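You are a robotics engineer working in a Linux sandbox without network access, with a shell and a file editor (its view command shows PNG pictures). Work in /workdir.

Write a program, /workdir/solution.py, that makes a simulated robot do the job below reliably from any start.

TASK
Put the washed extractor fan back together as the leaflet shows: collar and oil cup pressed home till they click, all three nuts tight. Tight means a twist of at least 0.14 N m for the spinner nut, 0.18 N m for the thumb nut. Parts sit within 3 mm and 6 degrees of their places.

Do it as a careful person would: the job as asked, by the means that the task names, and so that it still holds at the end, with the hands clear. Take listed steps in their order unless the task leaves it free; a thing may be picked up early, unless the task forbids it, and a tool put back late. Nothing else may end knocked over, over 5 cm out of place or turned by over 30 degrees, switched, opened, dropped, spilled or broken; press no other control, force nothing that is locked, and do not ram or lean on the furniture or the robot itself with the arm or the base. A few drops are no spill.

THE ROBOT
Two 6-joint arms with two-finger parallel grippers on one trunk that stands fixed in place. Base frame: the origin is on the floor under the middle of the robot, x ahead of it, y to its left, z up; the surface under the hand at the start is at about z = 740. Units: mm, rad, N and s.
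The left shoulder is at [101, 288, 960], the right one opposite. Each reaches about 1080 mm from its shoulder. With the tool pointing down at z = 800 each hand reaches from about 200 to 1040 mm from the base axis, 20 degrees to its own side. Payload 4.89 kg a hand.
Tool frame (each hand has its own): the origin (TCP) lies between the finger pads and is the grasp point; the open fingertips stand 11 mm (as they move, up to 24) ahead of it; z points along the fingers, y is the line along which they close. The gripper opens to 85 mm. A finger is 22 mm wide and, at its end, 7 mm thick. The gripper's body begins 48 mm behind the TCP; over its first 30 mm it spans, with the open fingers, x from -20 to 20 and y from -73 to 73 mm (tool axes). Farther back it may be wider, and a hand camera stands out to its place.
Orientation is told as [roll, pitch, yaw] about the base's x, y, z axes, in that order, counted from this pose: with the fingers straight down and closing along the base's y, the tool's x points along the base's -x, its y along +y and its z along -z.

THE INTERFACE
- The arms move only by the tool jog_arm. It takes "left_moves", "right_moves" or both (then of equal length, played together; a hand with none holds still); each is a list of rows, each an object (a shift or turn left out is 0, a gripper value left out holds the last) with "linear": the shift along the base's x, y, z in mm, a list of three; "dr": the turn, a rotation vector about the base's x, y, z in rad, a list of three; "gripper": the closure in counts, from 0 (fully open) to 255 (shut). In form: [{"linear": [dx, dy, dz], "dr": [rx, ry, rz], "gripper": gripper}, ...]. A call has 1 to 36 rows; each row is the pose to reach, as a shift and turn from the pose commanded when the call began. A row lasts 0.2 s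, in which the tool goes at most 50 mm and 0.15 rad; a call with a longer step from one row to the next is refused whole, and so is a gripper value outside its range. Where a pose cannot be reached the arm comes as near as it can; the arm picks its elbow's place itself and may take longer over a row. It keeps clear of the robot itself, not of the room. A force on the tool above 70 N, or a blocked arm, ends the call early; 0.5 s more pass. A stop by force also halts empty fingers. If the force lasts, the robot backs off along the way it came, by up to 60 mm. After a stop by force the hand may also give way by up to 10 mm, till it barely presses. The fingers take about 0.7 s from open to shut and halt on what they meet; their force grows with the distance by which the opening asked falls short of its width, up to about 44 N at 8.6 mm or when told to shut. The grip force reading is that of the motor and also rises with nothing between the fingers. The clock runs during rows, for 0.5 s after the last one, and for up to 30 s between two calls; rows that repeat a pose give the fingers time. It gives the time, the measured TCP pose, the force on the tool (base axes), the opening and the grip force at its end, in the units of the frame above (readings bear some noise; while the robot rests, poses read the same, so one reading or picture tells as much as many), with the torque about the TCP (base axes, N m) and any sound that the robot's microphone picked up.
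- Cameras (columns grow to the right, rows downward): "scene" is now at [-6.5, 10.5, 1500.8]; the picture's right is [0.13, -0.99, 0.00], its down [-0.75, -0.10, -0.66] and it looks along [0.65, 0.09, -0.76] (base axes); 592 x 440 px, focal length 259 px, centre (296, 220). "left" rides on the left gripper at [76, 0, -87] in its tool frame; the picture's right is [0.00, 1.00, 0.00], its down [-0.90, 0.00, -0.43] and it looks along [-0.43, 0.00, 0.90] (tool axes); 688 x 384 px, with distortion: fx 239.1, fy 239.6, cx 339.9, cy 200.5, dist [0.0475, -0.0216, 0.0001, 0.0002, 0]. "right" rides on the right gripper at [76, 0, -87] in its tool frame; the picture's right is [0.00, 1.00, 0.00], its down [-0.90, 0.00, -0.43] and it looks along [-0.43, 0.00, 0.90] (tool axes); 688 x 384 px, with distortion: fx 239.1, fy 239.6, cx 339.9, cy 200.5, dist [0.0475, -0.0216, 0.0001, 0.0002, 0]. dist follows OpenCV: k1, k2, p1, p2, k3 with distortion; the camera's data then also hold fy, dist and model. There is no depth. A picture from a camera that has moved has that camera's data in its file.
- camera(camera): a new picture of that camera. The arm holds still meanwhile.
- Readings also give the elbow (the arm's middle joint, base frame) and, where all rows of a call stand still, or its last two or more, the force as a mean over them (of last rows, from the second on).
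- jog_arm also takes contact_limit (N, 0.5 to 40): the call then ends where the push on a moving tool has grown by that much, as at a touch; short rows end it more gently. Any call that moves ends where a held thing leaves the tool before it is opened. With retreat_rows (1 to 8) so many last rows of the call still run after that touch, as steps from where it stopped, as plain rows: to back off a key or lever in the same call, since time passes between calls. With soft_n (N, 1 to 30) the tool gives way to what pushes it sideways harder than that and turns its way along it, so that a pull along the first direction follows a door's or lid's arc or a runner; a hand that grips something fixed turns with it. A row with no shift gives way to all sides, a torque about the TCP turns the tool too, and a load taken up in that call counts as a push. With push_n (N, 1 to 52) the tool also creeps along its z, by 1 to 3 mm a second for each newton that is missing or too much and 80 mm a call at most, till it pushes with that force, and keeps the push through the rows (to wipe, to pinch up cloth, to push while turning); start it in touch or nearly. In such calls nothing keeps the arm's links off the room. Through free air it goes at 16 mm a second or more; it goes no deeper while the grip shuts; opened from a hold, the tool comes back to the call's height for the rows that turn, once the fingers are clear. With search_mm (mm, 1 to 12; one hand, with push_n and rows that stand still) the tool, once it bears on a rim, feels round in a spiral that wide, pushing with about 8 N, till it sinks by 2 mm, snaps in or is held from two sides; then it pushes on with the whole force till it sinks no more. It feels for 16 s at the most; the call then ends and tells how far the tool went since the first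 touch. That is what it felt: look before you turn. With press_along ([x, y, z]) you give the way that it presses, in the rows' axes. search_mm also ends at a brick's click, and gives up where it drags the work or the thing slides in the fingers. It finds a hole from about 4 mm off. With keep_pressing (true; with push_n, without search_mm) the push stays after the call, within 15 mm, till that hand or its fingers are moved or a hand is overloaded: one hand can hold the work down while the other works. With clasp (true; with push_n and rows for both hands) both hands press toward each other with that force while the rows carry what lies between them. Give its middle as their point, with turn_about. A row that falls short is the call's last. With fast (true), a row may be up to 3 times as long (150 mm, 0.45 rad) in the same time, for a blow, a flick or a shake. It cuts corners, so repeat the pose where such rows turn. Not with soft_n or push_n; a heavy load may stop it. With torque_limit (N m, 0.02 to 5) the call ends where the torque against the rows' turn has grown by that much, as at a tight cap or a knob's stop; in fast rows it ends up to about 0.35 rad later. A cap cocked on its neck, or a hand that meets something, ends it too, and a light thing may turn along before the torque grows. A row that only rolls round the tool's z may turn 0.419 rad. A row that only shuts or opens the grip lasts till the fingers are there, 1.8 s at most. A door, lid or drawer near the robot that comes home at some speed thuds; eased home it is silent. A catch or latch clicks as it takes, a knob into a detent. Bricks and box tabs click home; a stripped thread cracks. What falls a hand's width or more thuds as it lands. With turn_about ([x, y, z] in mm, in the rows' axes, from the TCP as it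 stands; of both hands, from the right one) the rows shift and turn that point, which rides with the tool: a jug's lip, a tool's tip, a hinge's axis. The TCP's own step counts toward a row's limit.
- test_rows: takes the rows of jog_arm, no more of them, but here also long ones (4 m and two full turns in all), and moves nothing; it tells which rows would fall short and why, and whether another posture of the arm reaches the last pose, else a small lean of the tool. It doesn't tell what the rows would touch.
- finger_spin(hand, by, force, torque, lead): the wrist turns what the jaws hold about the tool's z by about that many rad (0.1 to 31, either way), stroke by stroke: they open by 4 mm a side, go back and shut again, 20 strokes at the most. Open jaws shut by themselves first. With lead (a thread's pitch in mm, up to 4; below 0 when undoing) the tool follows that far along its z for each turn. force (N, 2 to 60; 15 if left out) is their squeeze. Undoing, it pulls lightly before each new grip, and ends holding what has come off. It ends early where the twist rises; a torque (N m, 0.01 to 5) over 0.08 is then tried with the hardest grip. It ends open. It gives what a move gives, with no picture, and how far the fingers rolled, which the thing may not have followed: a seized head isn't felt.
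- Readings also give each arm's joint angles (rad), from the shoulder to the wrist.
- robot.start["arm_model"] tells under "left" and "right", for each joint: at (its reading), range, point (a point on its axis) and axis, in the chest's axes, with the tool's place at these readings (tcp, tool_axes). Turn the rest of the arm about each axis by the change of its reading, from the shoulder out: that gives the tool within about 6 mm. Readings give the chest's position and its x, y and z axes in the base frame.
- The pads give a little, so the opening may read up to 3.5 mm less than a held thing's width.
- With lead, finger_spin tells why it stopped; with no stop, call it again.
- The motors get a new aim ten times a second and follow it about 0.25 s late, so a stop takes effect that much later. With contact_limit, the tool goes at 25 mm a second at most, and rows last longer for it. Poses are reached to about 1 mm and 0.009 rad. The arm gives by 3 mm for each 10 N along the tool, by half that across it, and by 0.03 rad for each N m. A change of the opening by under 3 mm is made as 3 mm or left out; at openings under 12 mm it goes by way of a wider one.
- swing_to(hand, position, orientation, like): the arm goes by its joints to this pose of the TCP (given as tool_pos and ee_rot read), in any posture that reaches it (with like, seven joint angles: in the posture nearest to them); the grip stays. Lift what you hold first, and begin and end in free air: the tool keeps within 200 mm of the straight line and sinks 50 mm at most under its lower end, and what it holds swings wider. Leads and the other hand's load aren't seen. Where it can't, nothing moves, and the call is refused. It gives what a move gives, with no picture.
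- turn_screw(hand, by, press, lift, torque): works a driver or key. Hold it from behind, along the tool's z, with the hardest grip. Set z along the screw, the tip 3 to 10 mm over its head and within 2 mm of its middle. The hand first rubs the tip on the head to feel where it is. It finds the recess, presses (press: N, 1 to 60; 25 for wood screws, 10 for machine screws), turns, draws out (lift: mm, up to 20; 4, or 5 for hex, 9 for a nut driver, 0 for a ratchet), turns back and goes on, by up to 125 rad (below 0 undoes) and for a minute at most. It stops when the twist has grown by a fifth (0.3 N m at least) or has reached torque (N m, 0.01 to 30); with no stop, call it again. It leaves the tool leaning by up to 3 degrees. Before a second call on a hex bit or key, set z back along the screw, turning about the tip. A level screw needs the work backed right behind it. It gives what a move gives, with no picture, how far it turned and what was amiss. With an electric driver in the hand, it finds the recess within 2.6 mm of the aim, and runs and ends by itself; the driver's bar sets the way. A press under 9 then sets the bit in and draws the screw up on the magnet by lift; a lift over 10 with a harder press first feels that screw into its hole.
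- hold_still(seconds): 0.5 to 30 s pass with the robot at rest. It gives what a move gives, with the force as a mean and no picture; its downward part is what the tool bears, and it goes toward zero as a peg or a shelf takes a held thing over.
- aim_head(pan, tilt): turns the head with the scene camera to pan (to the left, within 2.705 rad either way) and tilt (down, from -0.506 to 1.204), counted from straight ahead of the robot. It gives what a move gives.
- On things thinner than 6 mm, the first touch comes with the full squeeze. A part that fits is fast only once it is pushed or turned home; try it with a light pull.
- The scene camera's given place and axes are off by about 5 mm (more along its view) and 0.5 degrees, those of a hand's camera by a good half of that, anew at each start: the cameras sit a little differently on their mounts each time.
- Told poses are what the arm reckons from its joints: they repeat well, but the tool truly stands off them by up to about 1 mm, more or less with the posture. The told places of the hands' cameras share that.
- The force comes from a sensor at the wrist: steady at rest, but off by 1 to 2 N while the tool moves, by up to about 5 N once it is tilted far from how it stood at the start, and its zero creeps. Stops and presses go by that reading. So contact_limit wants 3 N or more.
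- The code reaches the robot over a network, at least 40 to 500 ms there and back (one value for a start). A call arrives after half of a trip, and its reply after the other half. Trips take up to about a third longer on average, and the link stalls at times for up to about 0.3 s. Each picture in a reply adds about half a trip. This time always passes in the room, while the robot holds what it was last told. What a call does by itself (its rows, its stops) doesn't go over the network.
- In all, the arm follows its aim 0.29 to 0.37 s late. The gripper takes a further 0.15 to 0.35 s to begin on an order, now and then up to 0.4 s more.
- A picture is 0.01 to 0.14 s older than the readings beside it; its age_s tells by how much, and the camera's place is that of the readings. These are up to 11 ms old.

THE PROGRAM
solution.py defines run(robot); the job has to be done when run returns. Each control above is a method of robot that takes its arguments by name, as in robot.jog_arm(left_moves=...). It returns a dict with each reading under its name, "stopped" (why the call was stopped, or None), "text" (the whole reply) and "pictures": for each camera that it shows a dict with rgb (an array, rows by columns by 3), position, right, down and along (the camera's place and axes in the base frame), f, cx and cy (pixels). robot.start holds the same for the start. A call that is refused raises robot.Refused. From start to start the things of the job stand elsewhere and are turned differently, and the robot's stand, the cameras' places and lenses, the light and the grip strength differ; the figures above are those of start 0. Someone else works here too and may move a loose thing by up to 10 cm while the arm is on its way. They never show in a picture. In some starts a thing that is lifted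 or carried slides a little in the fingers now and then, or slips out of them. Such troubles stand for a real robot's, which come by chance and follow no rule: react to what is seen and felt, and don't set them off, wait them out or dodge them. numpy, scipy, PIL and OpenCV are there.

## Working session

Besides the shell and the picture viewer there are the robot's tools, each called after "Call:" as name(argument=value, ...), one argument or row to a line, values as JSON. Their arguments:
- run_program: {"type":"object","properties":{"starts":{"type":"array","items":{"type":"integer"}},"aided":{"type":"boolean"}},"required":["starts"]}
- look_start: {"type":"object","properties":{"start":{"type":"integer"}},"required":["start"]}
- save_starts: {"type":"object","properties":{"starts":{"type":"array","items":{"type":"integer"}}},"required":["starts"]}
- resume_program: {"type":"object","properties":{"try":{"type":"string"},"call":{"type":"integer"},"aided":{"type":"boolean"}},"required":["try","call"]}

Start 0 reads:
time: 0.0
left_tool_pos: [536.8, 428.3, 1092.5]
left_ee_rot: [0.0, 0.0, 0.0]
left_ft_force: [0.0, 0.0, 0.0]
left_moment: [0.0, 0.0, 0.0]
left_grip_width: 85.1
left_gripper_force: 0.0
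left_joint angles: [-0.302, -0.073, 0.0, 1.77, 1.696, 1.571, -0.302]
left_elbow: [32.0, 404.0, 1383.9]
right_tool_pos: [557.9, -54.2, 1061.6]
right_ee_rot: [0.0, -0.002, 0.0]
right_ft_force: [0.0, 0.0, 0.0]
right_moment: [0.0, 0.0, 0.0]
right_grip_width: 85.1
right_gripper_force: 0.0
right_joint angles: [0.415, 0.278, 0.0, 1.461, 1.74, 1.571, 0.415]
right_elbow: [164.0, -367.2, 1369.1]
chest position: [-0.2, -0.0, 960.1]
chest axes: [[1.0, 0.0, 0.0], [0.0, 1.0, 0.0], [0.0, 0.0, 1.0]]
head pan, tilt: [0.131, 0.857]
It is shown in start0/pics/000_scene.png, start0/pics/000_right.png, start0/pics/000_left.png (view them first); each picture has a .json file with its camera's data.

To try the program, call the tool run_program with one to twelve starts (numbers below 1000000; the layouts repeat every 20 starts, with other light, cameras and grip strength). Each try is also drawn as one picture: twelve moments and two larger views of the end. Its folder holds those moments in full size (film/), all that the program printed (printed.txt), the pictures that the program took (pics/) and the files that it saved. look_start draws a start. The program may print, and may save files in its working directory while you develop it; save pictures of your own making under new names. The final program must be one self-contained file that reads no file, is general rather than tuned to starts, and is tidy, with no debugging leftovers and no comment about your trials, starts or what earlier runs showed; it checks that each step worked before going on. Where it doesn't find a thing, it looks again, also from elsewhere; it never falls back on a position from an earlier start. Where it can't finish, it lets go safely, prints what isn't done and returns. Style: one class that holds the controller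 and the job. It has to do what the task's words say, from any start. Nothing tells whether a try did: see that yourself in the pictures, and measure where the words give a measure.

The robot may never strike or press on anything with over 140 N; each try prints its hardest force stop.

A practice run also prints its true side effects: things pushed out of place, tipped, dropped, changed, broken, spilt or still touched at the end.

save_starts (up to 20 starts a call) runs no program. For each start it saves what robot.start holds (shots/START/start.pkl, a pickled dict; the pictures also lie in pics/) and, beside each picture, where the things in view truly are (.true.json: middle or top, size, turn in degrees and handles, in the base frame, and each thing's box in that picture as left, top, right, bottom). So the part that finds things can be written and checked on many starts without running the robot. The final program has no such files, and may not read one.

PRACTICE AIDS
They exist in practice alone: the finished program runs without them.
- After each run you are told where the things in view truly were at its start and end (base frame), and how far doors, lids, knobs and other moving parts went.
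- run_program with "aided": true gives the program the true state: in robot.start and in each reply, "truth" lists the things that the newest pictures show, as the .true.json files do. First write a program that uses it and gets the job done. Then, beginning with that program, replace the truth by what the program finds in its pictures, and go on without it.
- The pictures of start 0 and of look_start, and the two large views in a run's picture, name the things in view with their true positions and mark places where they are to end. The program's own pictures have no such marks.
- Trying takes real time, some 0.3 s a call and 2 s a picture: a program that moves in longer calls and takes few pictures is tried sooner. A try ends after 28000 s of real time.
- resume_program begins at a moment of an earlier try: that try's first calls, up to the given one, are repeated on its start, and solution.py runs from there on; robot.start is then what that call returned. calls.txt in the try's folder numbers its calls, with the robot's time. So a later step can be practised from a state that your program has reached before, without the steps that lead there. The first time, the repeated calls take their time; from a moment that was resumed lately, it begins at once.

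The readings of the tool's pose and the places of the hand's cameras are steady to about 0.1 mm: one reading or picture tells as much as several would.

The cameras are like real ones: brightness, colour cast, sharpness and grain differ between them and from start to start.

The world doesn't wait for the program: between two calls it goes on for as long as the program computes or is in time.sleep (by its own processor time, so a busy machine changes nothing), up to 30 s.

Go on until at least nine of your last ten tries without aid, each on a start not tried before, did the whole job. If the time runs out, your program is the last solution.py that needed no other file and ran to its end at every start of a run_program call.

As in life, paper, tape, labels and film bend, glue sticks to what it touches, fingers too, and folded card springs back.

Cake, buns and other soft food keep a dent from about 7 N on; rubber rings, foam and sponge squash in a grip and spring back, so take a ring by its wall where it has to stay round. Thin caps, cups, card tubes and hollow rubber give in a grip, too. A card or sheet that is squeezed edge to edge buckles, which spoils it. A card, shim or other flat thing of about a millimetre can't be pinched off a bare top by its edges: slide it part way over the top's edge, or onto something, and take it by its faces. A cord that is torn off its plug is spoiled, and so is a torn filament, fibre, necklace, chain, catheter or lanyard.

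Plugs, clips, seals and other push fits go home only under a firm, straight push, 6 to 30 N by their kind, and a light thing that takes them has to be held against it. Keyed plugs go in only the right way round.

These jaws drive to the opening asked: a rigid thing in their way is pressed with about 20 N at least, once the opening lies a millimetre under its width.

```bash
cd /workdir; ls -laR . | head -50; nproc; python3 -c "import sys, numpy, scipy, cv2; print(sys.version, numpy.__version__, scipy.__version__, cv2.__version__)"
```

```text
.:
total 16
drwxr-xr-x  4 agent agent 4096 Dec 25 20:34 .
drwxr-xr-x 22 root  root  4096 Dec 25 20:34 ..
drwxr-xr-x  2 agent agent 4096 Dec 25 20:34 pics
drwxr-xr-x  3 agent agent 4096 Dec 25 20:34 start0

./pics:
total 8
drwxr-xr-x 2 agent agent 4096 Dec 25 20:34 .
drwxr-xr-x 4 agent agent 4096 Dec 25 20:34 ..

./start0:
total 12
drwxr-xr-x 3 agent agent 4096 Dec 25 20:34 .
drwxr-xr-x 4 agent agent 4096 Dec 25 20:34 ..
drwxr-xr-x 2 agent agent 4096 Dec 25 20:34 pics

./start0/pics:
total 1104
drwxr-xr-x 2 agent agent   4096 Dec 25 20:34 .
drwxr-xr-x 3 agent agent   4096 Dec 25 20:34 ..
-rw-r--r-- 1 agent agent    267 Jan  1  1970 000_left.json
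-rw-r--r-- 1 agent agent 371435 Jan  1  1970 000_left.png
-rw-r--r-- 1 agent agent    271 Jan  1  1970 000_right.json
-rw-r--r-- 1 agent agent 348835 Jan  1  1970 000_right.png
-rw-r--r-- 1 agent agent    193 Jan  1  1970 000_scene.json
-rw-r--r-- 1 agent agent 381897 Jan  1  1970 000_scene.png
2
3.13.15 (main, Aug  5 2026, 12:25:43) [GCC 15.3.0] 2.3.5 1.16.1 4.12.0
```

View /workdir/start0/pics/000_scene.png

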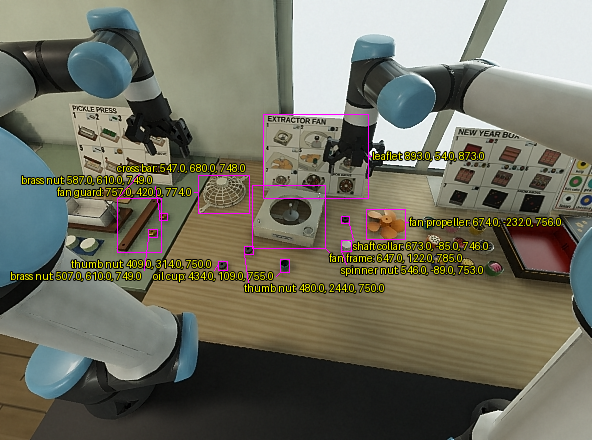

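View /workdir/start0/pics/000_right.png

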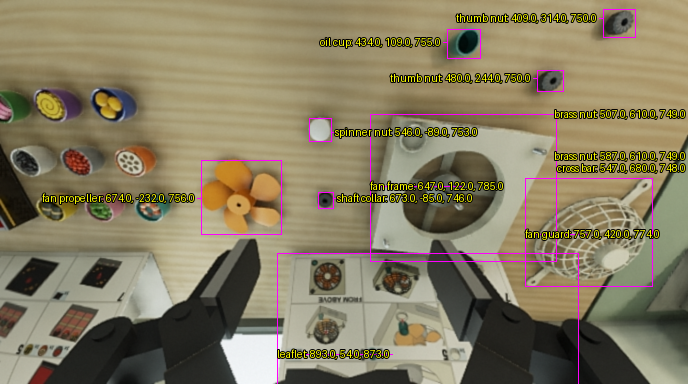

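View /workdir/start0/pics/000_left.png

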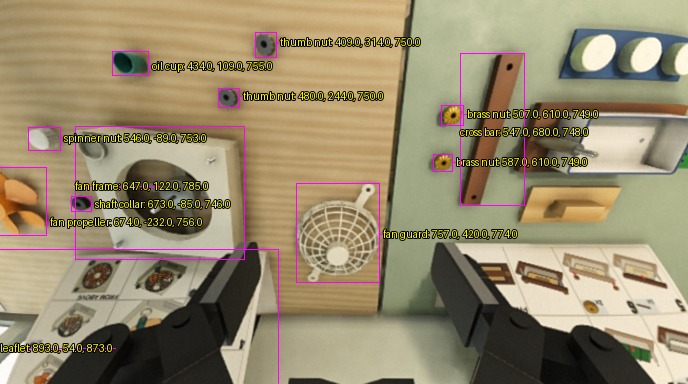

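Call:
save_starts(
  starts=[0,1,2,3,4,5,6,7,8,9,10,11,12,13,14,15,16,17,18,19],
)

```text
shots/0: start.pkl, pics/000_scene.true.json, pics/000_right.true.json, pics/000_left.true.json
shots/1: start.pkl, pics/000_scene.true.json, pics/000_right.true.json, pics/000_left.true.json
shots/2: start.pkl, pics/000_scene.true.json, pics/000_right.true.json, pics/000_left.true.json
shots/3: start.pkl, pics/000_scene.true.json, pics/000_right.true.json, pics/000_left.true.json
shots/4: start.pkl, pics/000_scene.true.json, pics/000_right.true.json, pics/000_left.true.json
shots/5: start.pkl, pics/000_scene.true.json, pics/000_right.true.json, pics/000_left.true.json
shots/6: start.pkl, pics/000_scene.true.json, pics/000_right.true.json, pics/000_left.true.json
shots/7: start.pkl, pics/000_scene.true.json, pics/000_right.true.json, pics/000_left.true.json
shots/8: start.pkl, pics/000_scene.true.json, pics/000_right.true.json, pics/000_left.true.json
shots/9: start.pkl, pics/000_scene.true.json, pics/000_right.true.json, pics/000_left.true.json
shots/10: start.pkl, pics/000_scene.true.json, pics/000_right.true.json, pics/000_left.true.json
shots/11: start.pkl, pics/000_scene.true.json, pics/000_right.true.json, pics/000_left.true.json
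shots/12: start.pkl, pics/000_scene.true.json, pics/000_right.true.json, pics/000_left.true.json
shots/13: start.pkl, pics/000_scene.true.json, pics/000_right.true.json, pics/000_left.true.json
shots/14: start.pkl, pics/000_scene.true.json, pics/000_right.true.json, pics/000_left.true.json
shots/15: start.pkl, pics/000_scene.true.json, pics/000_right.true.json, pics/000_left.true.json
shots/16: start.pkl, pics/000_scene.true.json, pics/000_right.true.json, pics/000_left.true.json
shots/17: start.pkl, pics/000_scene.true.json, pics/000_right.true.json, pics/000_left.true.json
shots/18: start.pkl, pics/000_scene.true.json, pics/000_right.true.json, pics/000_left.true.json
shots/19: start.pkl, pics/000_scene.true.json, pics/000_right.true.json, pics/000_left.true.json
```

```bash
cd /workdir; cat start0/pics/*.json; echo; ls -R shots | head -30; cat shots/0/pics/*scene.true.json
```

```text
{"position": [460.5, 428.7, 1179.4], "right": [-0.0008, 1.0, 0.0006], "down": [0.9028, 0.0004, 0.43], "along": [0.43, 0.0008, -0.9028], "f": 239.1, "cx": 339.9, "cy": 200.5, "fy": 239.6, "dist": [0.0475, -0.0216, 0.0001, 0.0002, 0], "model": "radial", "age_s": 0.043}{"position": [481.1, -53.3, 1148.4], "right": [-0.0009, 1.0, 0.0005], "down": [0.9022, 0.0007, 0.4314], "along": [0.4314, 0.0009, -0.9022], "f": 239.1, "cx": 339.9, "cy": 200.5, "fy": 239.6, "dist": [0.0475, -0.0216, 0.0001, 0.0002, 0], "model": "radial", "age_s": 0.051}{"position": [-6.5, 10.5, 1500.8], "right": [0.1308, -0.9914, 0.0], "down": [-0.7489, -0.0988, -0.6553], "along": [0.6497, 0.0857, -0.7554], "f": 259.2, "cx": 296.0, "cy": 220.0, "age_s": 0.05}
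shots:
0
1
10
11
12
13
14
15
16
17
18
19
2
3
4
5
6
7
8
9

shots/0:
pics
start.pkl

shots/0/pics:
000_left.json
000_left.png
000_left.true.json
{"time_s": 0.0, "things": [{"name": "fan frame", "centre": [647.0, 122.0, 785.0], "size": [220.0, 220.0, 89.0], "yaw": -97.0, "tilt": 0, "foot_top_z": [740.0, 829.0], "box": [252, 185, 325, 248]}, {"name": "fan propeller", "centre": [674.0, -232.0, 756.0], "size": [145.0, 143.0, 32.0], "yaw": -38.0, "tilt": 0, "foot_top_z": [740.0, 772.0], "box": [366, 209, 405, 239]}, {"name": "fan guard", "centre": [757.0, 420.0, 774.0], "size": [205.0, 205.0, 68.0], "yaw": 107.0, "tilt": 0, "foot_top_z": [740.0, 808.0], "box": [198, 175, 249, 213]}, {"name": "shaft collar", "centre": [673.0, -85.0, 746.0], "size": [28.0, 28.0, 12.0], "yaw": 141.0, "tilt": 0, "foot_top_z": [740.0, 752.0], "box": [341, 216, 349, 223]}, {"name": "spinner nut", "centre": [546.0, -89.0, 753.0], "size": [33.0, 33.0, 25.0], "yaw": 32.0, "tilt": 0, "foot_top_z": [740.0, 765.0], "box": [341, 240, 351, 251]}, {"name": "oil cup", "centre": [434.0, 109.0, 755.0], "size": [30.0, 30.0, 30.0], "yaw": 35.0, "tilt": 0, "foot_top_z": [740.0, 770.0], "box": [280, 259, 289, 272]}, {"name": "thumb nut", "centre": [480.0, 244.0, 750.0], "size": [27.0, 27.0, 20.0], "yaw": 180.0, "tilt": 0, "foot_top_z": [740.0, 760.0], "box": [244, 246, 253, 254]}, {"name": "thumb nut", "centre": [409.0, 314.0, 750.0], "size": [27.0, 27.0, 20.0], "yaw": 56.0, "tilt": 0, "foot_top_z": [740.0, 760.0], "box": [218, 261, 227, 270]}, {"name": "brass nut", "centre": [507.0, 610.0, 749.0], "size": [29.0, 29.0, 18.0], "yaw": -90.0, "tilt": 0, "foot_top_z": [740.0, 758.0], "box": [148, 229, 157, 237]}, {"name": "brass nut", "centre": [587.0, 610.0, 749.0], "size": [29.0, 29.0, 18.0], "yaw": -90.0, "tilt": 0,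 "foot_top_z": [740.0, 758.0], "box": [159, 213, 167, 220]}, {"name": "leaflet", "centre": [893.0, 54.0, 873.0], "size": [420.0, 193.0, 265.0], "yaw": -89.0, "tilt": 0, "foot_top_z": [740.0, 1005.0], "box": [263, 114, 368, 198]}, {"name": "cross bar", "centre": [547.0, 680.0, 748.0], "size": [250.0, 32.0, 16.0], "yaw": 0.0, "tilt": 0, "foot_top_z": [740.0, 756.0], "box": [117, 198, 161, 252]}]}
```

```bash
cd /workdir; python3 -c "
import json,glob,pickle
for s in range(20):
    seen={}
    for c in ['scene','left','right']:
        for t in json.load(open(f'shots/{s}/pics/000_{c}.true.json'))['things']:
            seen[(t['name'],tuple(t['centre']))]=t
    d=pickle.load(open(f'shots/{s}/start.pkl','rb'))
    print(s, d['left_tool_pos'], d['right_tool_pos'], d['head pan, tilt'] if 'head pan, tilt' in d else '')
    print('   ', '; '.join(f\"{t['name']} {int(t['centre'][0])},{int(t['centre'][1])} y{int(t['yaw'])}\" for k,t in seen.items()))
print(d.keys()); print(d['text']); print(d['arm_model'])
"
python3 -c "
import cv2,numpy as np
for k in range(2):
    ims=[cv2.imread(f'/workdir/shots/{s}/pics/000_scene.png') for s in range(k*9,k*9+9)]
    cv2.imwrite(f'/tmp/m{k}.png',np.vstack([np.hstack(ims[i*3:i*3+3]) for i in range(3)]))
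"
```

```text
0 [536.8, 428.3, 1092.5] [557.9, -54.2, 1061.6] [0.131, 0.857]
    fan frame 647,122 y-97; fan propeller 674,-232 y-38; fan guard 757,420 y107; shaft collar 673,-85 y141; spinner nut 546,-89 y32; oil cup 434,109 y35; thumb nut 480,244 y180; thumb nut 409,314 y56; brass nut 507,610 y-90; brass nut 587,610 y-90; leaflet 893,54 y-89; cross bar 547,680 y0
1 [654.3, 318.1, 1103.5] [540.5, -149.6, 1090.4] [0.003, 0.855]
    fan frame 643,-15 y6; fan propeller 656,-327 y-46; fan guard 782,283 y-115; shaft collar 450,-23 y-99; spinner nut 488,-94 y-165; oil cup 488,-196 y113; thumb nut 440,83 y13; thumb nut 407,166 y-52; brass nut 587,510 y-90; brass nut 507,510 y-90; leaflet 885,-125 y-88
2 [496.9, 401.8, 1007.4] [472.5, -43.1, 1099.8] [0.127, 0.897]
    fan frame 596,95 y-85; fan propeller 663,-196 y-33; fan guard 719,361 y-83; shaft collar 758,-29 y-107; spinner nut 426,89 y-75; oil cup 404,-274 y-36; thumb nut 464,290 y90; thumb nut 362,75 y41; brass nut 507,560 y-90; brass nut 587,560 y-90; cross bar 547,630 y0; radish round 422,746 y-90
3 [602.1, 402.8, 1085.3] [541.7, -144.3, 1005.0] [0.056, 0.927]
    fan frame 635,54 y-80; fan propeller 603,-262 y-29; fan guard 751,409 y74; shaft collar 428,38 y-123; spinner nut 429,-258 y-85; oil cup 422,107 y-148; thumb nut 327,113 y16; thumb nut 390,281 y69; brass nut 587,560 y-90; brass nut 507,560 y-90; chestnut dish 512,-440 y-50; lotus root dish 597,-440 y-170; leaflet 891,-13 y-87; prawn dish 682,-440 y70; cross bar 547,630 y0
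4 [705.5, 361.2, 1039.7] [552.1, -96.5, 1103.0] [0.136, 0.826]
    fan frame 730,57 y-83; fan propeller 779,-290 y-93; fan guard 699,352 y167; shaft collar 613,-116 y-80; spinner nut 580,-311 y163; oil cup 785,-100 y151; thumb nut 498,348 y155; thumb nut 506,140 y-124; brass nut 687,560 y-90; brass nut 607,560 y-90; cross bar 647,630 y0
5 [533.2, 315.7, 1013.0] [541.3, -148.8, 1012.5] [0.269, 0.646]
    fan frame 775,76 y1; fan propeller 774,-189 y112; fan guard 742,368 y80; shaft collar 616,187 y-54; spinner nut 635,-261 y31; oil cup 641,-84 y-108; thumb nut 626,60 y-77; thumb nut 509,238 y48; brass nut 657,560 y-90; chestnut dish 662,-440 y-50; brass nut 737,560 y-90; lotus root dish 747,-440 y-170; cross bar 697,630 y0
6 [510.4, 232.9, 1089.0] [676.3, -308.1, 1033.5] [0.052, 0.859]
    fan frame 726,-33 y-90; fan propeller 745,-282 y-91; fan guard 516,233 y89; shaft collar 547,-322 y40; spinner nut 627,-236 y167; oil cup 448,-301 y112; thumb nut 466,41 y-72; thumb nut 525,-34 y110; lotus root dish 697,-540 y-170; chestnut dish 612,-540 y-50; prawn dish 782,-540 y70; brass nut 607,460 y-90; roe dish 697,-625 y-130; omelette dish 612,-625 y110; leaflet 996,-96 y-91; pea dish 782,-625 y-10
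7 [649.3, 242.2, 1040.4] [581.5, -224.5, 1032.1] [0.192, 0.944]
    fan frame 604,42 y-89; fan propeller 654,-240 y171; fan guard 517,310 y-110; shaft collar 391,-190 y15; spinner nut 535,-167 y88; oil cup 418,-23 y87; thumb nut 442,-104 y30; thumb nut 564,-109 y-163; lotus root dish 597,-440 y-170; chestnut dish 512,-440 y-50; prawn dish 682,-440 y70; leaflet 881,-7 y-93; roe dish 597,-525 y-130; omelette dish 512,-525 y110; pea dish 682,-525 y-10; brass nut 587,560 y-90
8 [540.4, 147.9, 1087.1] [484.1, -282.1, 1086.8] [-0.005, 0.908]
    fan frame 530,-108 y170; fan propeller 682,-348 y-94; fan guard 725,223 y-80; shaft collar 352,-220 y24; spinner nut 495,-335 y80; oil cup 699,-227 y139; thumb nut 725,-1 y-32; thumb nut 664,67 y-10; brass nut 507,410 y-90; brass nut 587,410 y-90
9 [522.0, 203.5, 1019.6] [618.0, -167.9, 1011.9] [0.003, 0.838]
    fan frame 723,23 y-91; fan propeller 779,-202 y-62; fan guard 784,288 y-10; shaft collar 529,79 y11; spinner nut 575,-135 y112; oil cup 583,-229 y34; thumb nut 575,6 y176; thumb nut 578,182 y-64; chestnut dish 612,-490 y-50; brass nut 607,510 y-90; lotus root dish 697,-490 y-170; leaflet 995,-78 y-88; brass nut 687,510 y-90; prawn dish 782,-490 y70
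10 [647.4, 252.0, 1028.9] [608.9, -265.0, 1109.4] [-0.075, 0.897]
    fan frame 657,-50 y-90; fan propeller 613,-361 y-172; fan guard 736,289 y68; shaft collar 478,46 y-130; spinner nut 512,-86 y169; oil cup 527,-245 y-157; thumb nut 723,102 y90; thumb nut 419,156 y36; brass nut 637,460 y-90; brass nut 557,460 y-90; cross bar 597,530 y0; lotus root dish 647,-540 y-170; chestnut dish 562,-540 y-50
11 [596.6, 284.4, 1104.8] [516.3, -218.2, 1016.8] [0.054, 0.895]
    fan frame 583,-3 y-91; fan propeller 700,-327 y99; fan guard 715,295 y-164; shaft collar 417,-208 y-63; spinner nut 571,-266 y-10; oil cup 622,-192 y-21; thumb nut 421,48 y-102; thumb nut 585,137 y92; chestnut dish 512,-490 y-50; lotus root dish 597,-490 y-170; prawn dish 682,-490 y70; brass nut 587,510 y-90; brass nut 507,510 y-90; omelette dish 512,-575 y110; leaflet 891,-60 y-90; roe dish 597,-575 y-130
12 [571.5, 375.9, 1096.4] [549.0, -112.5, 1103.4] [0.012, 0.946]
    fan frame 634,-3 y6; fan propeller 681,-272 y-126; fan guard 658,240 y-178; shaft collar 378,-81 y-178; spinner nut 429,-120 y-78; oil cup 427,-280 y-34; thumb nut 371,259 y-94; thumb nut 325,144 y56; brass nut 587,460 y-90; brass nut 507,460 y-90; cross bar 547,530 y0; leaflet 899,-149 y-90
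13 [667.6, 323.9, 1080.6] [537.7, -157.8, 1105.5] [0.103, 0.859]
    fan frame 595,4 y58; fan propeller 790,-235 y-90; fan guard 768,315 y59; shaft collar 796,-18 y-138; spinner nut 615,-376 y-14; oil cup 604,-255 y-25; thumb nut 372,198 y2; thumb nut 485,215 y168; brass nut 687,510 y-90; brass nut 607,510 y-90; cross bar 647,580 y0
14 [544.4, 406.3, 1076.3] [546.9, -122.8, 1031.6] [0.131, 0.838]
    fan frame 684,87 y-93; fan propeller 699,-207 y124; fan guard 764,424 y-164; shaft collar 863,-10 y-82; spinner nut 484,48 y141; oil cup 536,231 y15; thumb nut 736,241 y-144; thumb nut 836,238 y-78; chestnut dish 612,-390 y-50; brass nut 607,610 y-90; brass nut 687,610 y-90; lotus root dish 697,-390 y-170; cross bar 647,680 y0; prawn dish 782,-390 y70
15 [544.4, 134.3, 1088.6] [610.8, -268.2, 1092.9] [-0.038, 0.869]
    fan frame 668,-78 y-7; fan propeller 761,-346 y-107; fan guard 817,188 y12; shaft collar 690,-490 y62; spinner nut 572,-346 y105; oil cup 495,-320 y-2; thumb nut 394,-8 y51; thumb nut 599,228 y-79; brass nut 607,410 y-90
16 [641.8, 391.5, 1016.1] [571.6, -172.3, 1041.0] [0.101, 0.805]
    fan frame 771,57 y-85; fan propeller 834,-201 y2; fan guard 838,384 y34; shaft collar 590,-43 y144; spinner nut 708,-184 y143; oil cup 537,-76 y-83; thumb nut 651,228 y61; thumb nut 528,157 y-144; brass nut 657,560 y-90; brass nut 737,560 y-90; cross bar 697,630 y0; chestnut dish 662,-440 y-50; lotus root dish 747,-440 y-170; radish round 572,746 y-90
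17 [517.9, 215.3, 1099.1] [686.6, -357.4, 1054.7] [-0.122, 0.862]
    fan frame 633,-44 y-80; fan propeller 669,-390 y37; fan guard 763,241 y13; shaft collar 511,-216 y164; spinner nut 517,-396 y-29; oil cup 460,-159 y151; thumb nut 579,160 y-167; thumb nut 466,91 y75; prawn dish 682,-540 y70; lotus root dish 597,-540 y-170; leaflet 883,-114 y-90; chestnut dish 512,-540 y-50; pea dish 682,-625 y-10; roe dish 597,-625 y-130; brass nut 507,460 y-90; brass nut 587,460 y-90
18 [650.8, 241.2, 1047.0] [524.4, -383.5, 1109.1] [-0.202, 0.939]
    fan frame 580,-133 y-107; fan propeller 677,-396 y179; fan guard 644,152 y105; shaft collar 537,-384 y95; spinner nut 454,-400 y123; oil cup 286,-215 y-140; thumb nut 393,143 y101; thumb nut 391,191 y-166; brass nut 587,410 y-90; brass nut 507,410 y-90; cross bar 547,480 y0; chestnut dish 512,-590 y-50; lotus root dish 597,-590 y-170; prawn dish 682,-590 y70
19 [555.2, 78.7, 1067.1] [519.7, -398.9, 1100.9] [-0.073, 0.929]
    fan frame 449,-139 y171; fan propeller 741,-334 y-90; fan guard 623,184 y173; shaft collar 634,-266 y111; spinner nut 522,-410 y-155; oil cup 746,-184 y-82; thumb nut 471,65 y-137; thumb nut 729,-110 y149; chestnut dish 562,-590 y-50; lotus root dish 647,-590 y-170; omelette dish 562,-675 y110; prawn dish 732,-590 y70
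dict_keys(['stopped', 'text', 'time', 'left_tool_pos', 'left_ee_rot', 'left_ft_force', 'left_moment', 'left_grip_width', 'left_gripper_force', 'left_joint angles', 'left_elbow', 'right_tool_pos', 'right_ee_rot', 'right_ft_force', 'right_moment', 'right_grip_width', 'right_gripper_force', 'right_joint angles', 'right_elbow', 'chest position', 'chest axes', 'head pan, tilt', 'pictures', 'arm_model'])
time: 0.0
left_tool_pos: [555.2, 78.7, 1067.1]
left_ee_rot: [0.002, -0.004, 0.0]
left_ft_force: [0.0, 0.0, 0.0]
left_moment: [0.0, 0.0, 0.0]
left_grip_width: 85.3
left_gripper_force: 0.1
left_joint angles: [0.38, 0.236, 0.0, 1.499, 1.738, 1.573, 0.38]
left_elbow: [149.8, 377.0, 1373.0]
right_tool_pos: [519.7, -398.9, 1100.9]
right_ee_rot: [-0.002, 0.0, 0.002]
right_ft_force: [0.0, 0.0, 0.0]
right_moment: [0.0, 0.0, 0.0]
right_grip_width: 85.3
right_gripper_force: 0.0
right_joint angles: [-0.25, -0.117, 0.0, 1.789, 1.67, 1.573, -0.25]
right_elbow: [13.9, -401.0, 1382.1]
chest position: [-0.1, -0.2, 960.1]
chest axes: [[1.0, 0.0004, 0.0], [-0.0004, 1.0, 0.0], [0.0, 0.0, 1.0]]
head pan, tilt: [-0.073, 0.929]
{'left': {'at': [0.37996, 0.23614, 0.0, 1.49906, 1.73782, 1.57324, 0.38013], 'range': [[-2.96706, 2.96706], [-1.65806, 1.95477], [0.0, 0.0], [0.03491, 2.86234], [-1.15192, 4.76475], [-2.96706, 2.96706], [-3.05433, 3.05433]], 'point': [[60.0, 420.0, 0.0], [8.8, 291.8, 0.0], [8.8, 291.8, 0.0], [149.8, 376.6, 413.2], [508.9, 233.2, 349.0], [461.8, 115.3, 349.0], [555.0, 78.3, 249.3]], 'axis': [[0.0, 0.0, -1.0], [0.3708, 0.9287, 0.0], [0.0, 0.0, 0.0], [0.3708, 0.9287, 0.0], [-0.3708, -0.9287, 0.0], [0.9287, -0.3708, 0.0026], [-0.0033, -0.0013, 1.0]], 'slides': [False, False, False, False, False, False, False], 'tcp': [555.5, 78.5, 107.2], 'tool_axes': [[-1.0, -0.0002, -0.0033], [-0.0002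, 1.0, 0.0013], [0.0033, 0.0013, -1.0]]}, 'right': {'at': [-0.24906, -0.11764, 0.0, 1.78844, 1.67115, 1.57237, -0.24976], 'range': [[-2.96706, 2.96706], [-1.65806, 1.95477], [0.0, 0.0], [0.03491, 2.86234], [-1.15192, 4.76475], [-2.96706, 2.96706], [-3.05433, 3.05433]], 'point': [[60.0, -420.0, 0.0], [94.0, -286.3, 0.0], [94.0, -286.3, 0.0], [13.4, -400.9, 422.1], [391.4, -497.1, 382.9], [422.7, -374.0, 382.9], [519.6, -398.8, 282.9]], 'axis': [[0.0, 0.0, 1.0], [0.2465, 0.9691, 0.0], [0.0, 0.0, 0.0], [0.2465, 0.9691, 0.0], [-0.2465, -0.9691, 0.0], [-0.9691, 0.2465, -0.0002], [-0.0002, -0.0016, -1.0]], 'slides': [False, False, False, False, False, False, False], 'tcp': [519.6, -399.0, 140.9], 'tool_axes': [[-1.0, -0.0007, 0.0002], [-0.0007, 1.0, -0.0016], [-0.0002, -0.0016, -1.0]]}}
```

View /tmp/m0.png

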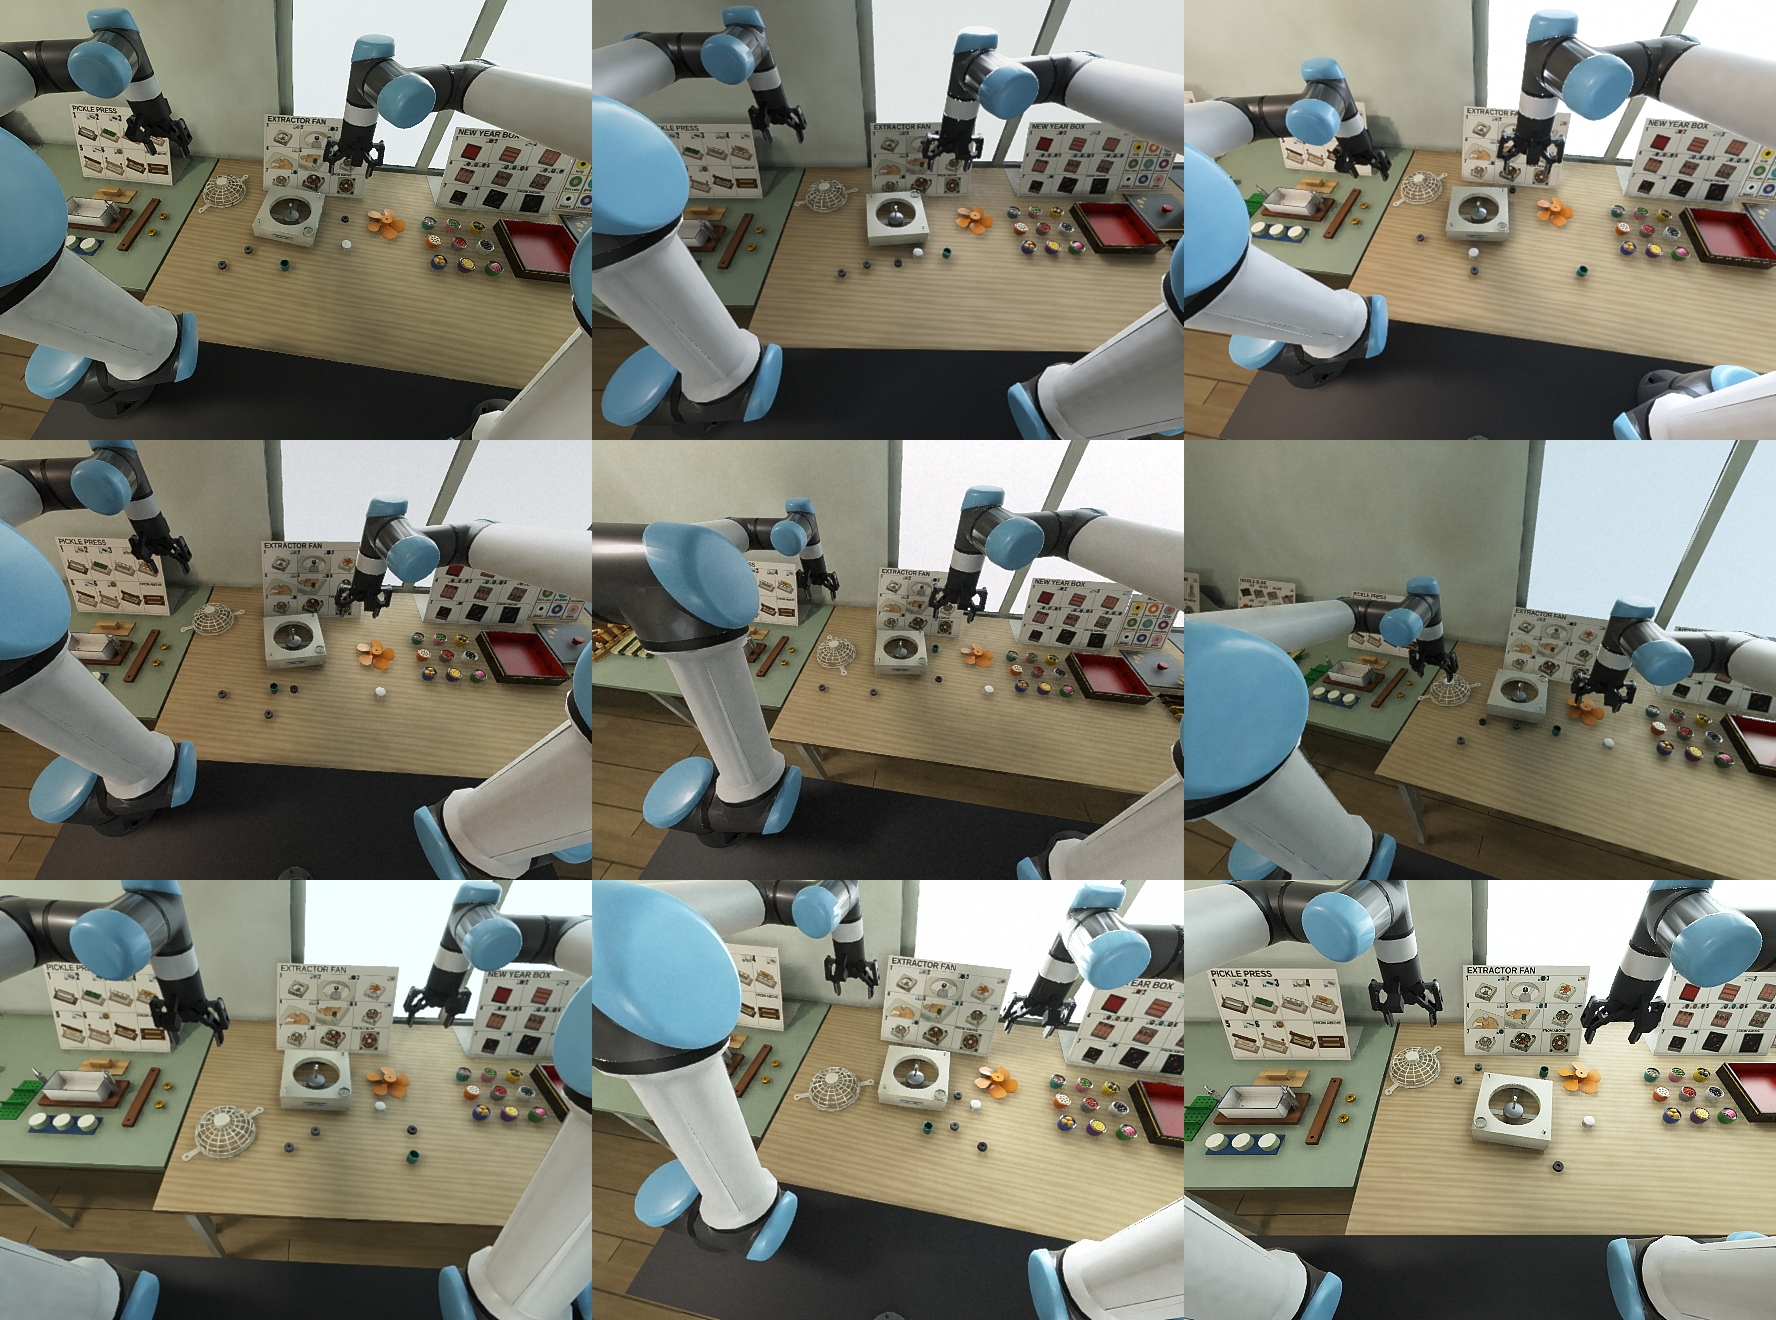

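```bash
cd /workdir; mkdir -p dev; cat > dev/base.py <<'EOF'
import numpy as np, cv2, pickle
from scipy.spatial.transform import Rotation as Rot
R0=np.diag([-1.,1,-1])
class B:
    def __init__(s,robot):
        s.r=robot; s.last=robot.start; s.n=0
        s.cmd={h:s.meas(h) for h in ('left','right')}
    def meas(s,h):
        return np.array(s.last[h+'_tool_pos'],float), Rot.from_euler('xyz',s.last[h+'_ee_rot'])
    def call(s,name,show=False,**k):
        d=getattr(s.r,name)(**k)
        if 'left_tool_pos' in d: s.last=d
        if show or d.get('stopped'): print('>>',name,{a:b for a,b in k.items() if 'moves' not in a},'\n',d['text'])
        return d
    def sync(s,h):
        s.cmd[h]=s.meas(h)
    def move(s,h,p=None,rot=None,grip=None,step=40,astep=0.14,hold=0,show=False,**k):
        p0,r0=s.cmd[h]
        p=p0 if p is None else np.array(p,float)
        r=r0 if rot is None else (rot if isinstance(rot,Rot) else Rot.from_euler('xyz',rot))
        dv=(r*r0.inv()).as_rotvec(); dp=p-p0
        n=max(1,int(np.ceil(np.linalg.norm(dp)/step)),int(np.ceil(np.linalg.norm(dv)/astep)))
        assert n+hold<=36,n
        rows=[{'linear':list(map(float,dp*min(i,n)/n)),'dr':list(map(float,dv*min(i,n)/n))} for i in range(1,n+1+hold)]
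        if grip is not None:
            for w in rows: w['gripper']=grip
        d=s.call('jog_arm',show=show,**{h+'_moves':rows},**k)
        s.cmd[h]=(p,r)
        if d.get('stopped') or k: s.sync(h)
        return d
    def pic(s,c,name):
        d=s.r.camera(camera=c)
        P=d['pictures'][c]
        pickle.dump({'pic':P,'truth':d.get('truth'),'pose':{h:(s.last[h+'_tool_pos'],s.last[h+'_ee_rot']) for h in ('left','right')}},open(name+'.pkl','wb'))
        cv2.imwrite(name+'.png',P['rgb'][...,::-1])
        return P
    def st(s,h,tag=''):
        d=s.last
        print(tag,'t',d['time'],'p',d[h+'_tool_pos'],'r',d[h+'_ee_rot'],'F',d[h+'_ft_force'],'M',d[h+'_moment'],'w',d[h+'_grip_width'],'gf',d[h+'_gripper_force'], 'stop',d.get('stopped'))
EOF
cat > dev/e1.py <<'EOF'
def run(robot):
    b=B(robot)
    print(robot.start.get('truth'))
    h='right'
    b.move(h,[700,54,1010],[0,-0.75,0],show=True)
    print(b.last.keys())
    b.pic(h,'leaf_all')
    for i,(y,z,x) in enumerate([(170,1010,830),(54,1010,830),(-70,1010,830),(170,940,790),(54,940,790),(-70,940,790),(170,900,780),(54,900,780),(-70,900,780)]):
        b.move(h,[x,y,z],[0,-0.7,0]); b.st(h)
        b.pic(h,f'leaf{i}')
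    b.move(h,[650,0,1000],[0,0,0])
    for n,p in [('frame',[647,122,930]),('frame2',[647,122,870]),('prop',[674,-232,900]),('prop2',[674,-232,810]),('collar',[673,-85,790]),('spin',[546,-89,800]),('cup',[434,109,810]),('thumb',[480,244,800])]:
        b.move(h,[*b.cmd[h][0][:2],930]);b.move(h,[*p[:2],930]);b.move(h,p); b.st(h)
        b.pic(h,n)
    b.move(h,[480,244,950]);b.move(h,[550,-200,1000])
    h='left'
    b.move(h,[757,420,930],[0,0,0]);b.pic(h,'guard')
    b.move(h,[757,420,860],[0,0,0]);b.pic(h,'guard2')
EOF
cat dev/base.py dev/e1.py > solution.py
```

```text
(no output)
```

Call:
run_program(
  starts=[0],
  aided=true,
)

```text
start 0: the program ran to its end; ended at 66 s after 59 calls; force stops 0; side effects: none; picture: runs/002_start0/film.png
truly, at the start (base frame, mm): fan frame middle [647.0, 122.0, 785.0], turned -97.0 degrees; fan propeller middle [674.0, -232.0, 756.0], turned -38.0 degrees; fan guard middle [757.0, 420.0, 774.0], turned 107.0 degrees; shaft collar middle [673.0, -85.0, 746.0], turned 141.0 degrees; spinner nut middle [546.0, -89.0, 753.0], turned 32.0 degrees; oil cup middle [434.0, 109.0, 755.0], turned 35.0 degrees; thumb nut middle [480.0, 244.0, 750.0], turned 180.0 degrees; thumb nut middle [409.0, 314.0, 750.0], turned 56.0 degrees; brass nut middle [507.0, 610.0, 749.0], turned -90.0 degrees; brass nut middle [587.0, 610.0, 749.0], turned -90.0 degrees; leaflet middle [893.0, 54.0, 873.0], turned -89.0 degrees; cross bar middle [547.0, 680.0, 748.0], turned 0.0 degrees
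truly, at the end (base frame, mm): fan frame middle [647.0, 122.0, 785.0], turned -97.0 degrees; fan propeller middle [674.0, -232.0, 756.0], turned -38.0 degrees; fan guard middle [757.0, 420.0, 774.0], turned 107.0 degrees; shaft collar middle [673.0, -85.0, 746.0], turned 141.0 degrees; spinner nut middle [546.0, -89.0, 753.0], turned 32.0 degrees; oil cup middle [434.0, 109.0, 755.0], turned 35.0 degrees; thumb nut middle [480.0, 244.0, 750.0], turned 180.0 degrees; thumb nut middle [409.0, 314.0, 750.0], turned 56.0 degrees; brass nut middle [587.0, 610.0, 749.0], turned -90.0 degrees; chestnut dish middle [512.0, -390.0, 758.0], turned -50.0 degrees; lotus root dish middle [597.0, -390.0, 758.0], turned -170.0 degrees; prawn dish middle [682.0, -390.0, 758.0], turned 70.0 degrees; cross bar middle [547.0, 680.0, 748.0], turned 0.0 degrees; omelette dish middle [512.0, -475.0, 758.0], turned 110.0 degrees; roe dish middle [597.0, -475.0, 758.0], turned -130.0 degrees; pea dish middle [682.0, -475.0, 758.0], turned -10.0 degrees
d pan, tilt: [0.131, 0.857]
dict_keys(['stopped', 'text', 'time', 'left_tool_pos', 'left_ee_rot', 'left_ft_force', 'left_moment', 'left_grip_width', 'left_gripper_force', 'left_joint angles', 'left_elbow', 'right_tool_pos', 'right_ee_rot', 'right_ft_force', 'right_moment', 'right_grip_width', 'right_gripper_force', 'right_joint angles', 'right_elbow', "right joints allow a turn about the tool's z of", 'chest position', 'chest axes', 'head pan, tilt', 'truth', 'pictures'])
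 t 3.8 p [829.8, 170.4, 1010.9] r [-0.007, -0.696, 0.005] F [1.6, 0.1, 0.0] M [-0.02, 0.24, -0.01] w 85.1 gf 0.0 stop None
 t 5.4 p [829.6, 54.1, 1010.2] r [-0.004, -0.7, 0.005] F [2.1, 0.2, -0.3] M [-0.02, 0.26, 0.01] w 85.1 gf 0.0 stop None
 t 7.1 p [829.9, -70.3, 1010.0] r [-0.003, -0.698, 0.007] F [1.5, 0.5, -0.1] M [-0.07, 0.25, -0.01] w 85.1 gf 0.1 stop None
 t 9.4 p [789.6, 169.8, 939.6] r [-0.009, -0.698, 0.005] F [2.0, -0.3, -0.3] M [0.01, 0.23, 0.05] w 85.1 gf 0.1 stop None
 t 11.0 p [789.3, 54.0, 940.1] r [-0.003, -0.7, 0.007] F [1.5, 0.6, 0.4] M [-0.09, 0.28, -0.03] w 85.1 gf 0.0 stop None
 t 12.7 p [789.7, -70.0, 940.5] r [-0.003, -0.7, 0.007] F [1.4, 0.0, -0.1] M [0.0, 0.19, 0.03] w 85.1 gf 0.1 stop None
 t 15.8 p [780.8, 168.6, 900.0] r [-0.005, -0.698, 0.005] F [1.2, -0.1, -0.2] M [-0.02, 0.17, 0.03] w 85.1 gf 0.1 stop None
 t 18.2 p [779.5, 54.3, 900.0] r [-0.005, -0.698, 0.005] F [2.0, 0.0, 0.1] M [-0.03, 0.3, 0.03] w 85.1 gf 0.1 stop None
 t 20.1 p [780.0, -70.2, 900.0] r [-0.005, -0.698, 0.005] F [1.4, -0.3, -0.5] M [0.02, 0.21, 0.03] w 85.1 gf 0.0 stop None
 t 25.6 p [646.5, 122.2, 929.6] r [0.0, 0.002, 0.0] F [0.1, -0.4, 0.1] M [0.06, 0.02, -0.02] w 85.1 gf 0.1 stop None
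 t 28.8 p [646.7, 122.5, 870.3] r [0.0, 0.002, 0.0] F [0.1, 0.2, 0.8] M [-0.03, 0.03, -0.02] w 85.1 gf 0.1 stop None
 t 33.6 p [673.5, -231.7, 900.0] r [0.0, 0.002, 0.0] F [-0.1, -0.6, 0.2] M [0.08, -0.02, 0.0] w 85.1 gf 0.1 stop None
 t 36.9 p [673.7, -231.7, 809.8] r [0.0, 0.004, 0.0] F [0.4, 0.0, 0.7] M [0.02, 0.07, 0.02] w 85.1 gf 0.1 stop None
 t 42.4 p [672.9, -85.3, 790.3] r [0.0, 0.002, 0.0] F [0.0, 0.5, 0.5] M [-0.07, 0.0, 0.0] w 85.1 gf 0.0 stop None
 t 48.0 p [545.7, -89.0, 799.6] r [0.0, 0.002, 0.0] F [0.8, 0.3, 0.0] M [-0.03, 0.11, 0.0] w 85.1 gf 0.1 stop None
 t 53.0 p [433.7, 109.2, 809.5] r [0.0, 0.004, 0.0] F [-0.1, 0.3, 0.4] M [-0.03, 0.0, 0.0] w 85.1 gf 0.1 stop None
 t 57.5 p [480.5, 244.3, 799.8] r [0.0, 0.002, 0.0] F [0.0, 0.2, 0.0] M [-0.01, 0.0, -0.01] w 85.1 gf 0.0 stop None
```

```bash
cd /workdir/runs/002_start0; ls; ls pics | head; head -c 3000 printed.txt; python3 -c "
import cv2,numpy as np
im=cv2.imread('leaf_all.png')[::-1,::-1]
cv2.imwrite('/tmp/a.png',cv2.resize(im,None,fx=2.5,fy=2.5,interpolation=cv2.INTER_CUBIC))
ims=[cv2.imread(f'leaf{i}.png')[::-1,::-1] for i in range(9)]
cv2.imwrite('/tmp/b.png',np.vstack([np.hstack(ims[i*3:i*3+3]) for i in range(3)]))
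"
```

```text
calls.txt
collar.pkl
collar.png
cup.pkl
cup.png
film
film.png
frame.pkl
frame.png
frame2.pkl
frame2.png
guard.pkl
guard.png
guard2.pkl
guard2.png
leaf0.pkl
leaf0.png
leaf1.pkl
leaf1.png
leaf2.pkl
leaf2.png
leaf3.pkl
leaf3.png
leaf4.pkl
leaf4.png
leaf5.pkl
leaf5.png
leaf6.pkl
leaf6.png
leaf7.pkl
leaf7.png
leaf8.pkl
leaf8.png
leaf_all.pkl
leaf_all.png
pics
printed.txt
prop.pkl
prop.png
prop2.pkl
prop2.png
solution.py
spin.pkl
spin.png
thumb.pkl
thumb.png
000_left.json
000_left.png
000_right.json
000_right.png
000_scene.json
000_scene.png
002_right.json
002_right.png
004_right.json
004_right.png
[{'name': 'fan frame', 'centre': [647.0, 122.0, 785.0], 'size': [220.0, 220.0, 89.0], 'yaw': -97.0, 'tilt': 0, 'foot_top_z': [740.0, 829.0]}, {'name': 'fan propeller', 'centre': [674.0, -232.0, 756.0], 'size': [145.0, 143.0, 32.0], 'yaw': -38.0, 'tilt': 0, 'foot_top_z': [740.0, 772.0]}, {'name': 'fan guard', 'centre': [757.0, 420.0, 774.0], 'size': [205.0, 205.0, 68.0], 'yaw': 107.0, 'tilt': 0, 'foot_top_z': [740.0, 808.0]}, {'name': 'shaft collar', 'centre': [673.0, -85.0, 746.0], 'size': [28.0, 28.0, 12.0], 'yaw': 141.0, 'tilt': 0, 'foot_top_z': [740.0, 752.0]}, {'name': 'spinner nut', 'centre': [546.0, -89.0, 753.0], 'size': [33.0, 33.0, 25.0], 'yaw': 32.0, 'tilt': 0, 'foot_top_z': [740.0, 765.0]}, {'name': 'oil cup', 'centre': [434.0, 109.0, 755.0], 'size': [30.0, 30.0, 30.0], 'yaw': 35.0, 'tilt': 0, 'foot_top_z': [740.0, 770.0]}, {'name': 'thumb nut', 'centre': [480.0, 244.0, 750.0], 'size': [27.0, 27.0, 20.0], 'yaw': 180.0, 'tilt': 0, 'foot_top_z': [740.0, 760.0]}, {'name': 'thumb nut', 'centre': [409.0, 314.0, 750.0], 'size': [27.0, 27.0, 20.0], 'yaw': 56.0, 'tilt': 0, 'foot_top_z': [740.0, 760.0]}, {'name': 'brass nut', 'centre': [507.0, 610.0, 749.0], 'size':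 [29.0, 29.0, 18.0], 'yaw': -90.0, 'tilt': 0, 'foot_top_z': [740.0, 758.0]}, {'name': 'brass nut', 'centre': [587.0, 610.0, 749.0], 'size': [29.0, 29.0, 18.0], 'yaw': -90.0, 'tilt': 0, 'foot_top_z': [740.0, 758.0]}, {'name': 'leaflet', 'centre': [893.0, 54.0, 873.0], 'size': [420.0, 193.0, 265.0], 'yaw': -89.0, 'tilt': 0, 'foot_top_z': [740.0, 1005.0]}, {'name': 'cross bar', 'centre': [547.0, 680.0, 748.0], 'size': [250.0, 32.0, 16.0], 'yaw': 0.0, 'tilt': 0, 'foot_top_z': [740.0, 756.0]}]
>> jog_arm {} 
 time: 1.9
left_tool_pos: [536.7, 428.3, 1092.6]
left_ee_rot: [0.0, 0.0, 0.0]
left_ft_force: [0.4, 0.1, 0.0]
left_moment: [-0.02, 0.05, 0.01]
left_grip_width: 85.1
left_gripper_force: 0.0
left_joint angles: [-0.302, -0.073, 0.0, 1.77, 1.696, 1.571, -0.302]
left_elbow: [32.0, 404.0, 1383.9]
right_tool_pos: [699.1, 53.5, 1010.8]
right_ee_rot: [-0.002, -0.749, -0.002]
right_ft_force: [1.6, -0.5, 0.3]
right_moment: [0.02, 0.29, 0.08]
right_grip_width: 85.1
right_gripper_force: 0.1
right_joint angles: [0.585, 0.583, 0.0, 1.487, 2.726, 1.958, 0.452]
right_elbow: [251.0, -285.0, 1315.1]
right joints allow a turn about the tool's z of: [2.618, -3.491]
chest position: [-0.3, -0.0, 960.1]
chest axes: [[1.0, 0.0, 0.0001], [0.0, 1.0, 0.0], [-0.0001, 0.0, 1.0]]
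head pan, tilt: [0.131, 0.857]
dict_keys(['stopped', 'text', 'time', 'left_tool_pos', 'left_ee_rot', 'left_ft_force', 'left_moment', 'left_grip_width', 'left_gripper_force', 'left_joint angles', 'left_elbow', 'right_tool_pos', 'right_ee_rot', 'right_ft_force', 'right_moment', 'right_grip_width', 'right_gripper_force', 'right_joint angles', 'right_elbow', "right joints allow a turn about the tool's z of", 'chest position', 'chest axes', 'head pan, tilt', 'truth', 'pictures'])
 t 3.8 p [829.8, 170.4, 1010.9] r [-0.007, -0.696, 0.005] F [1.6, 
```

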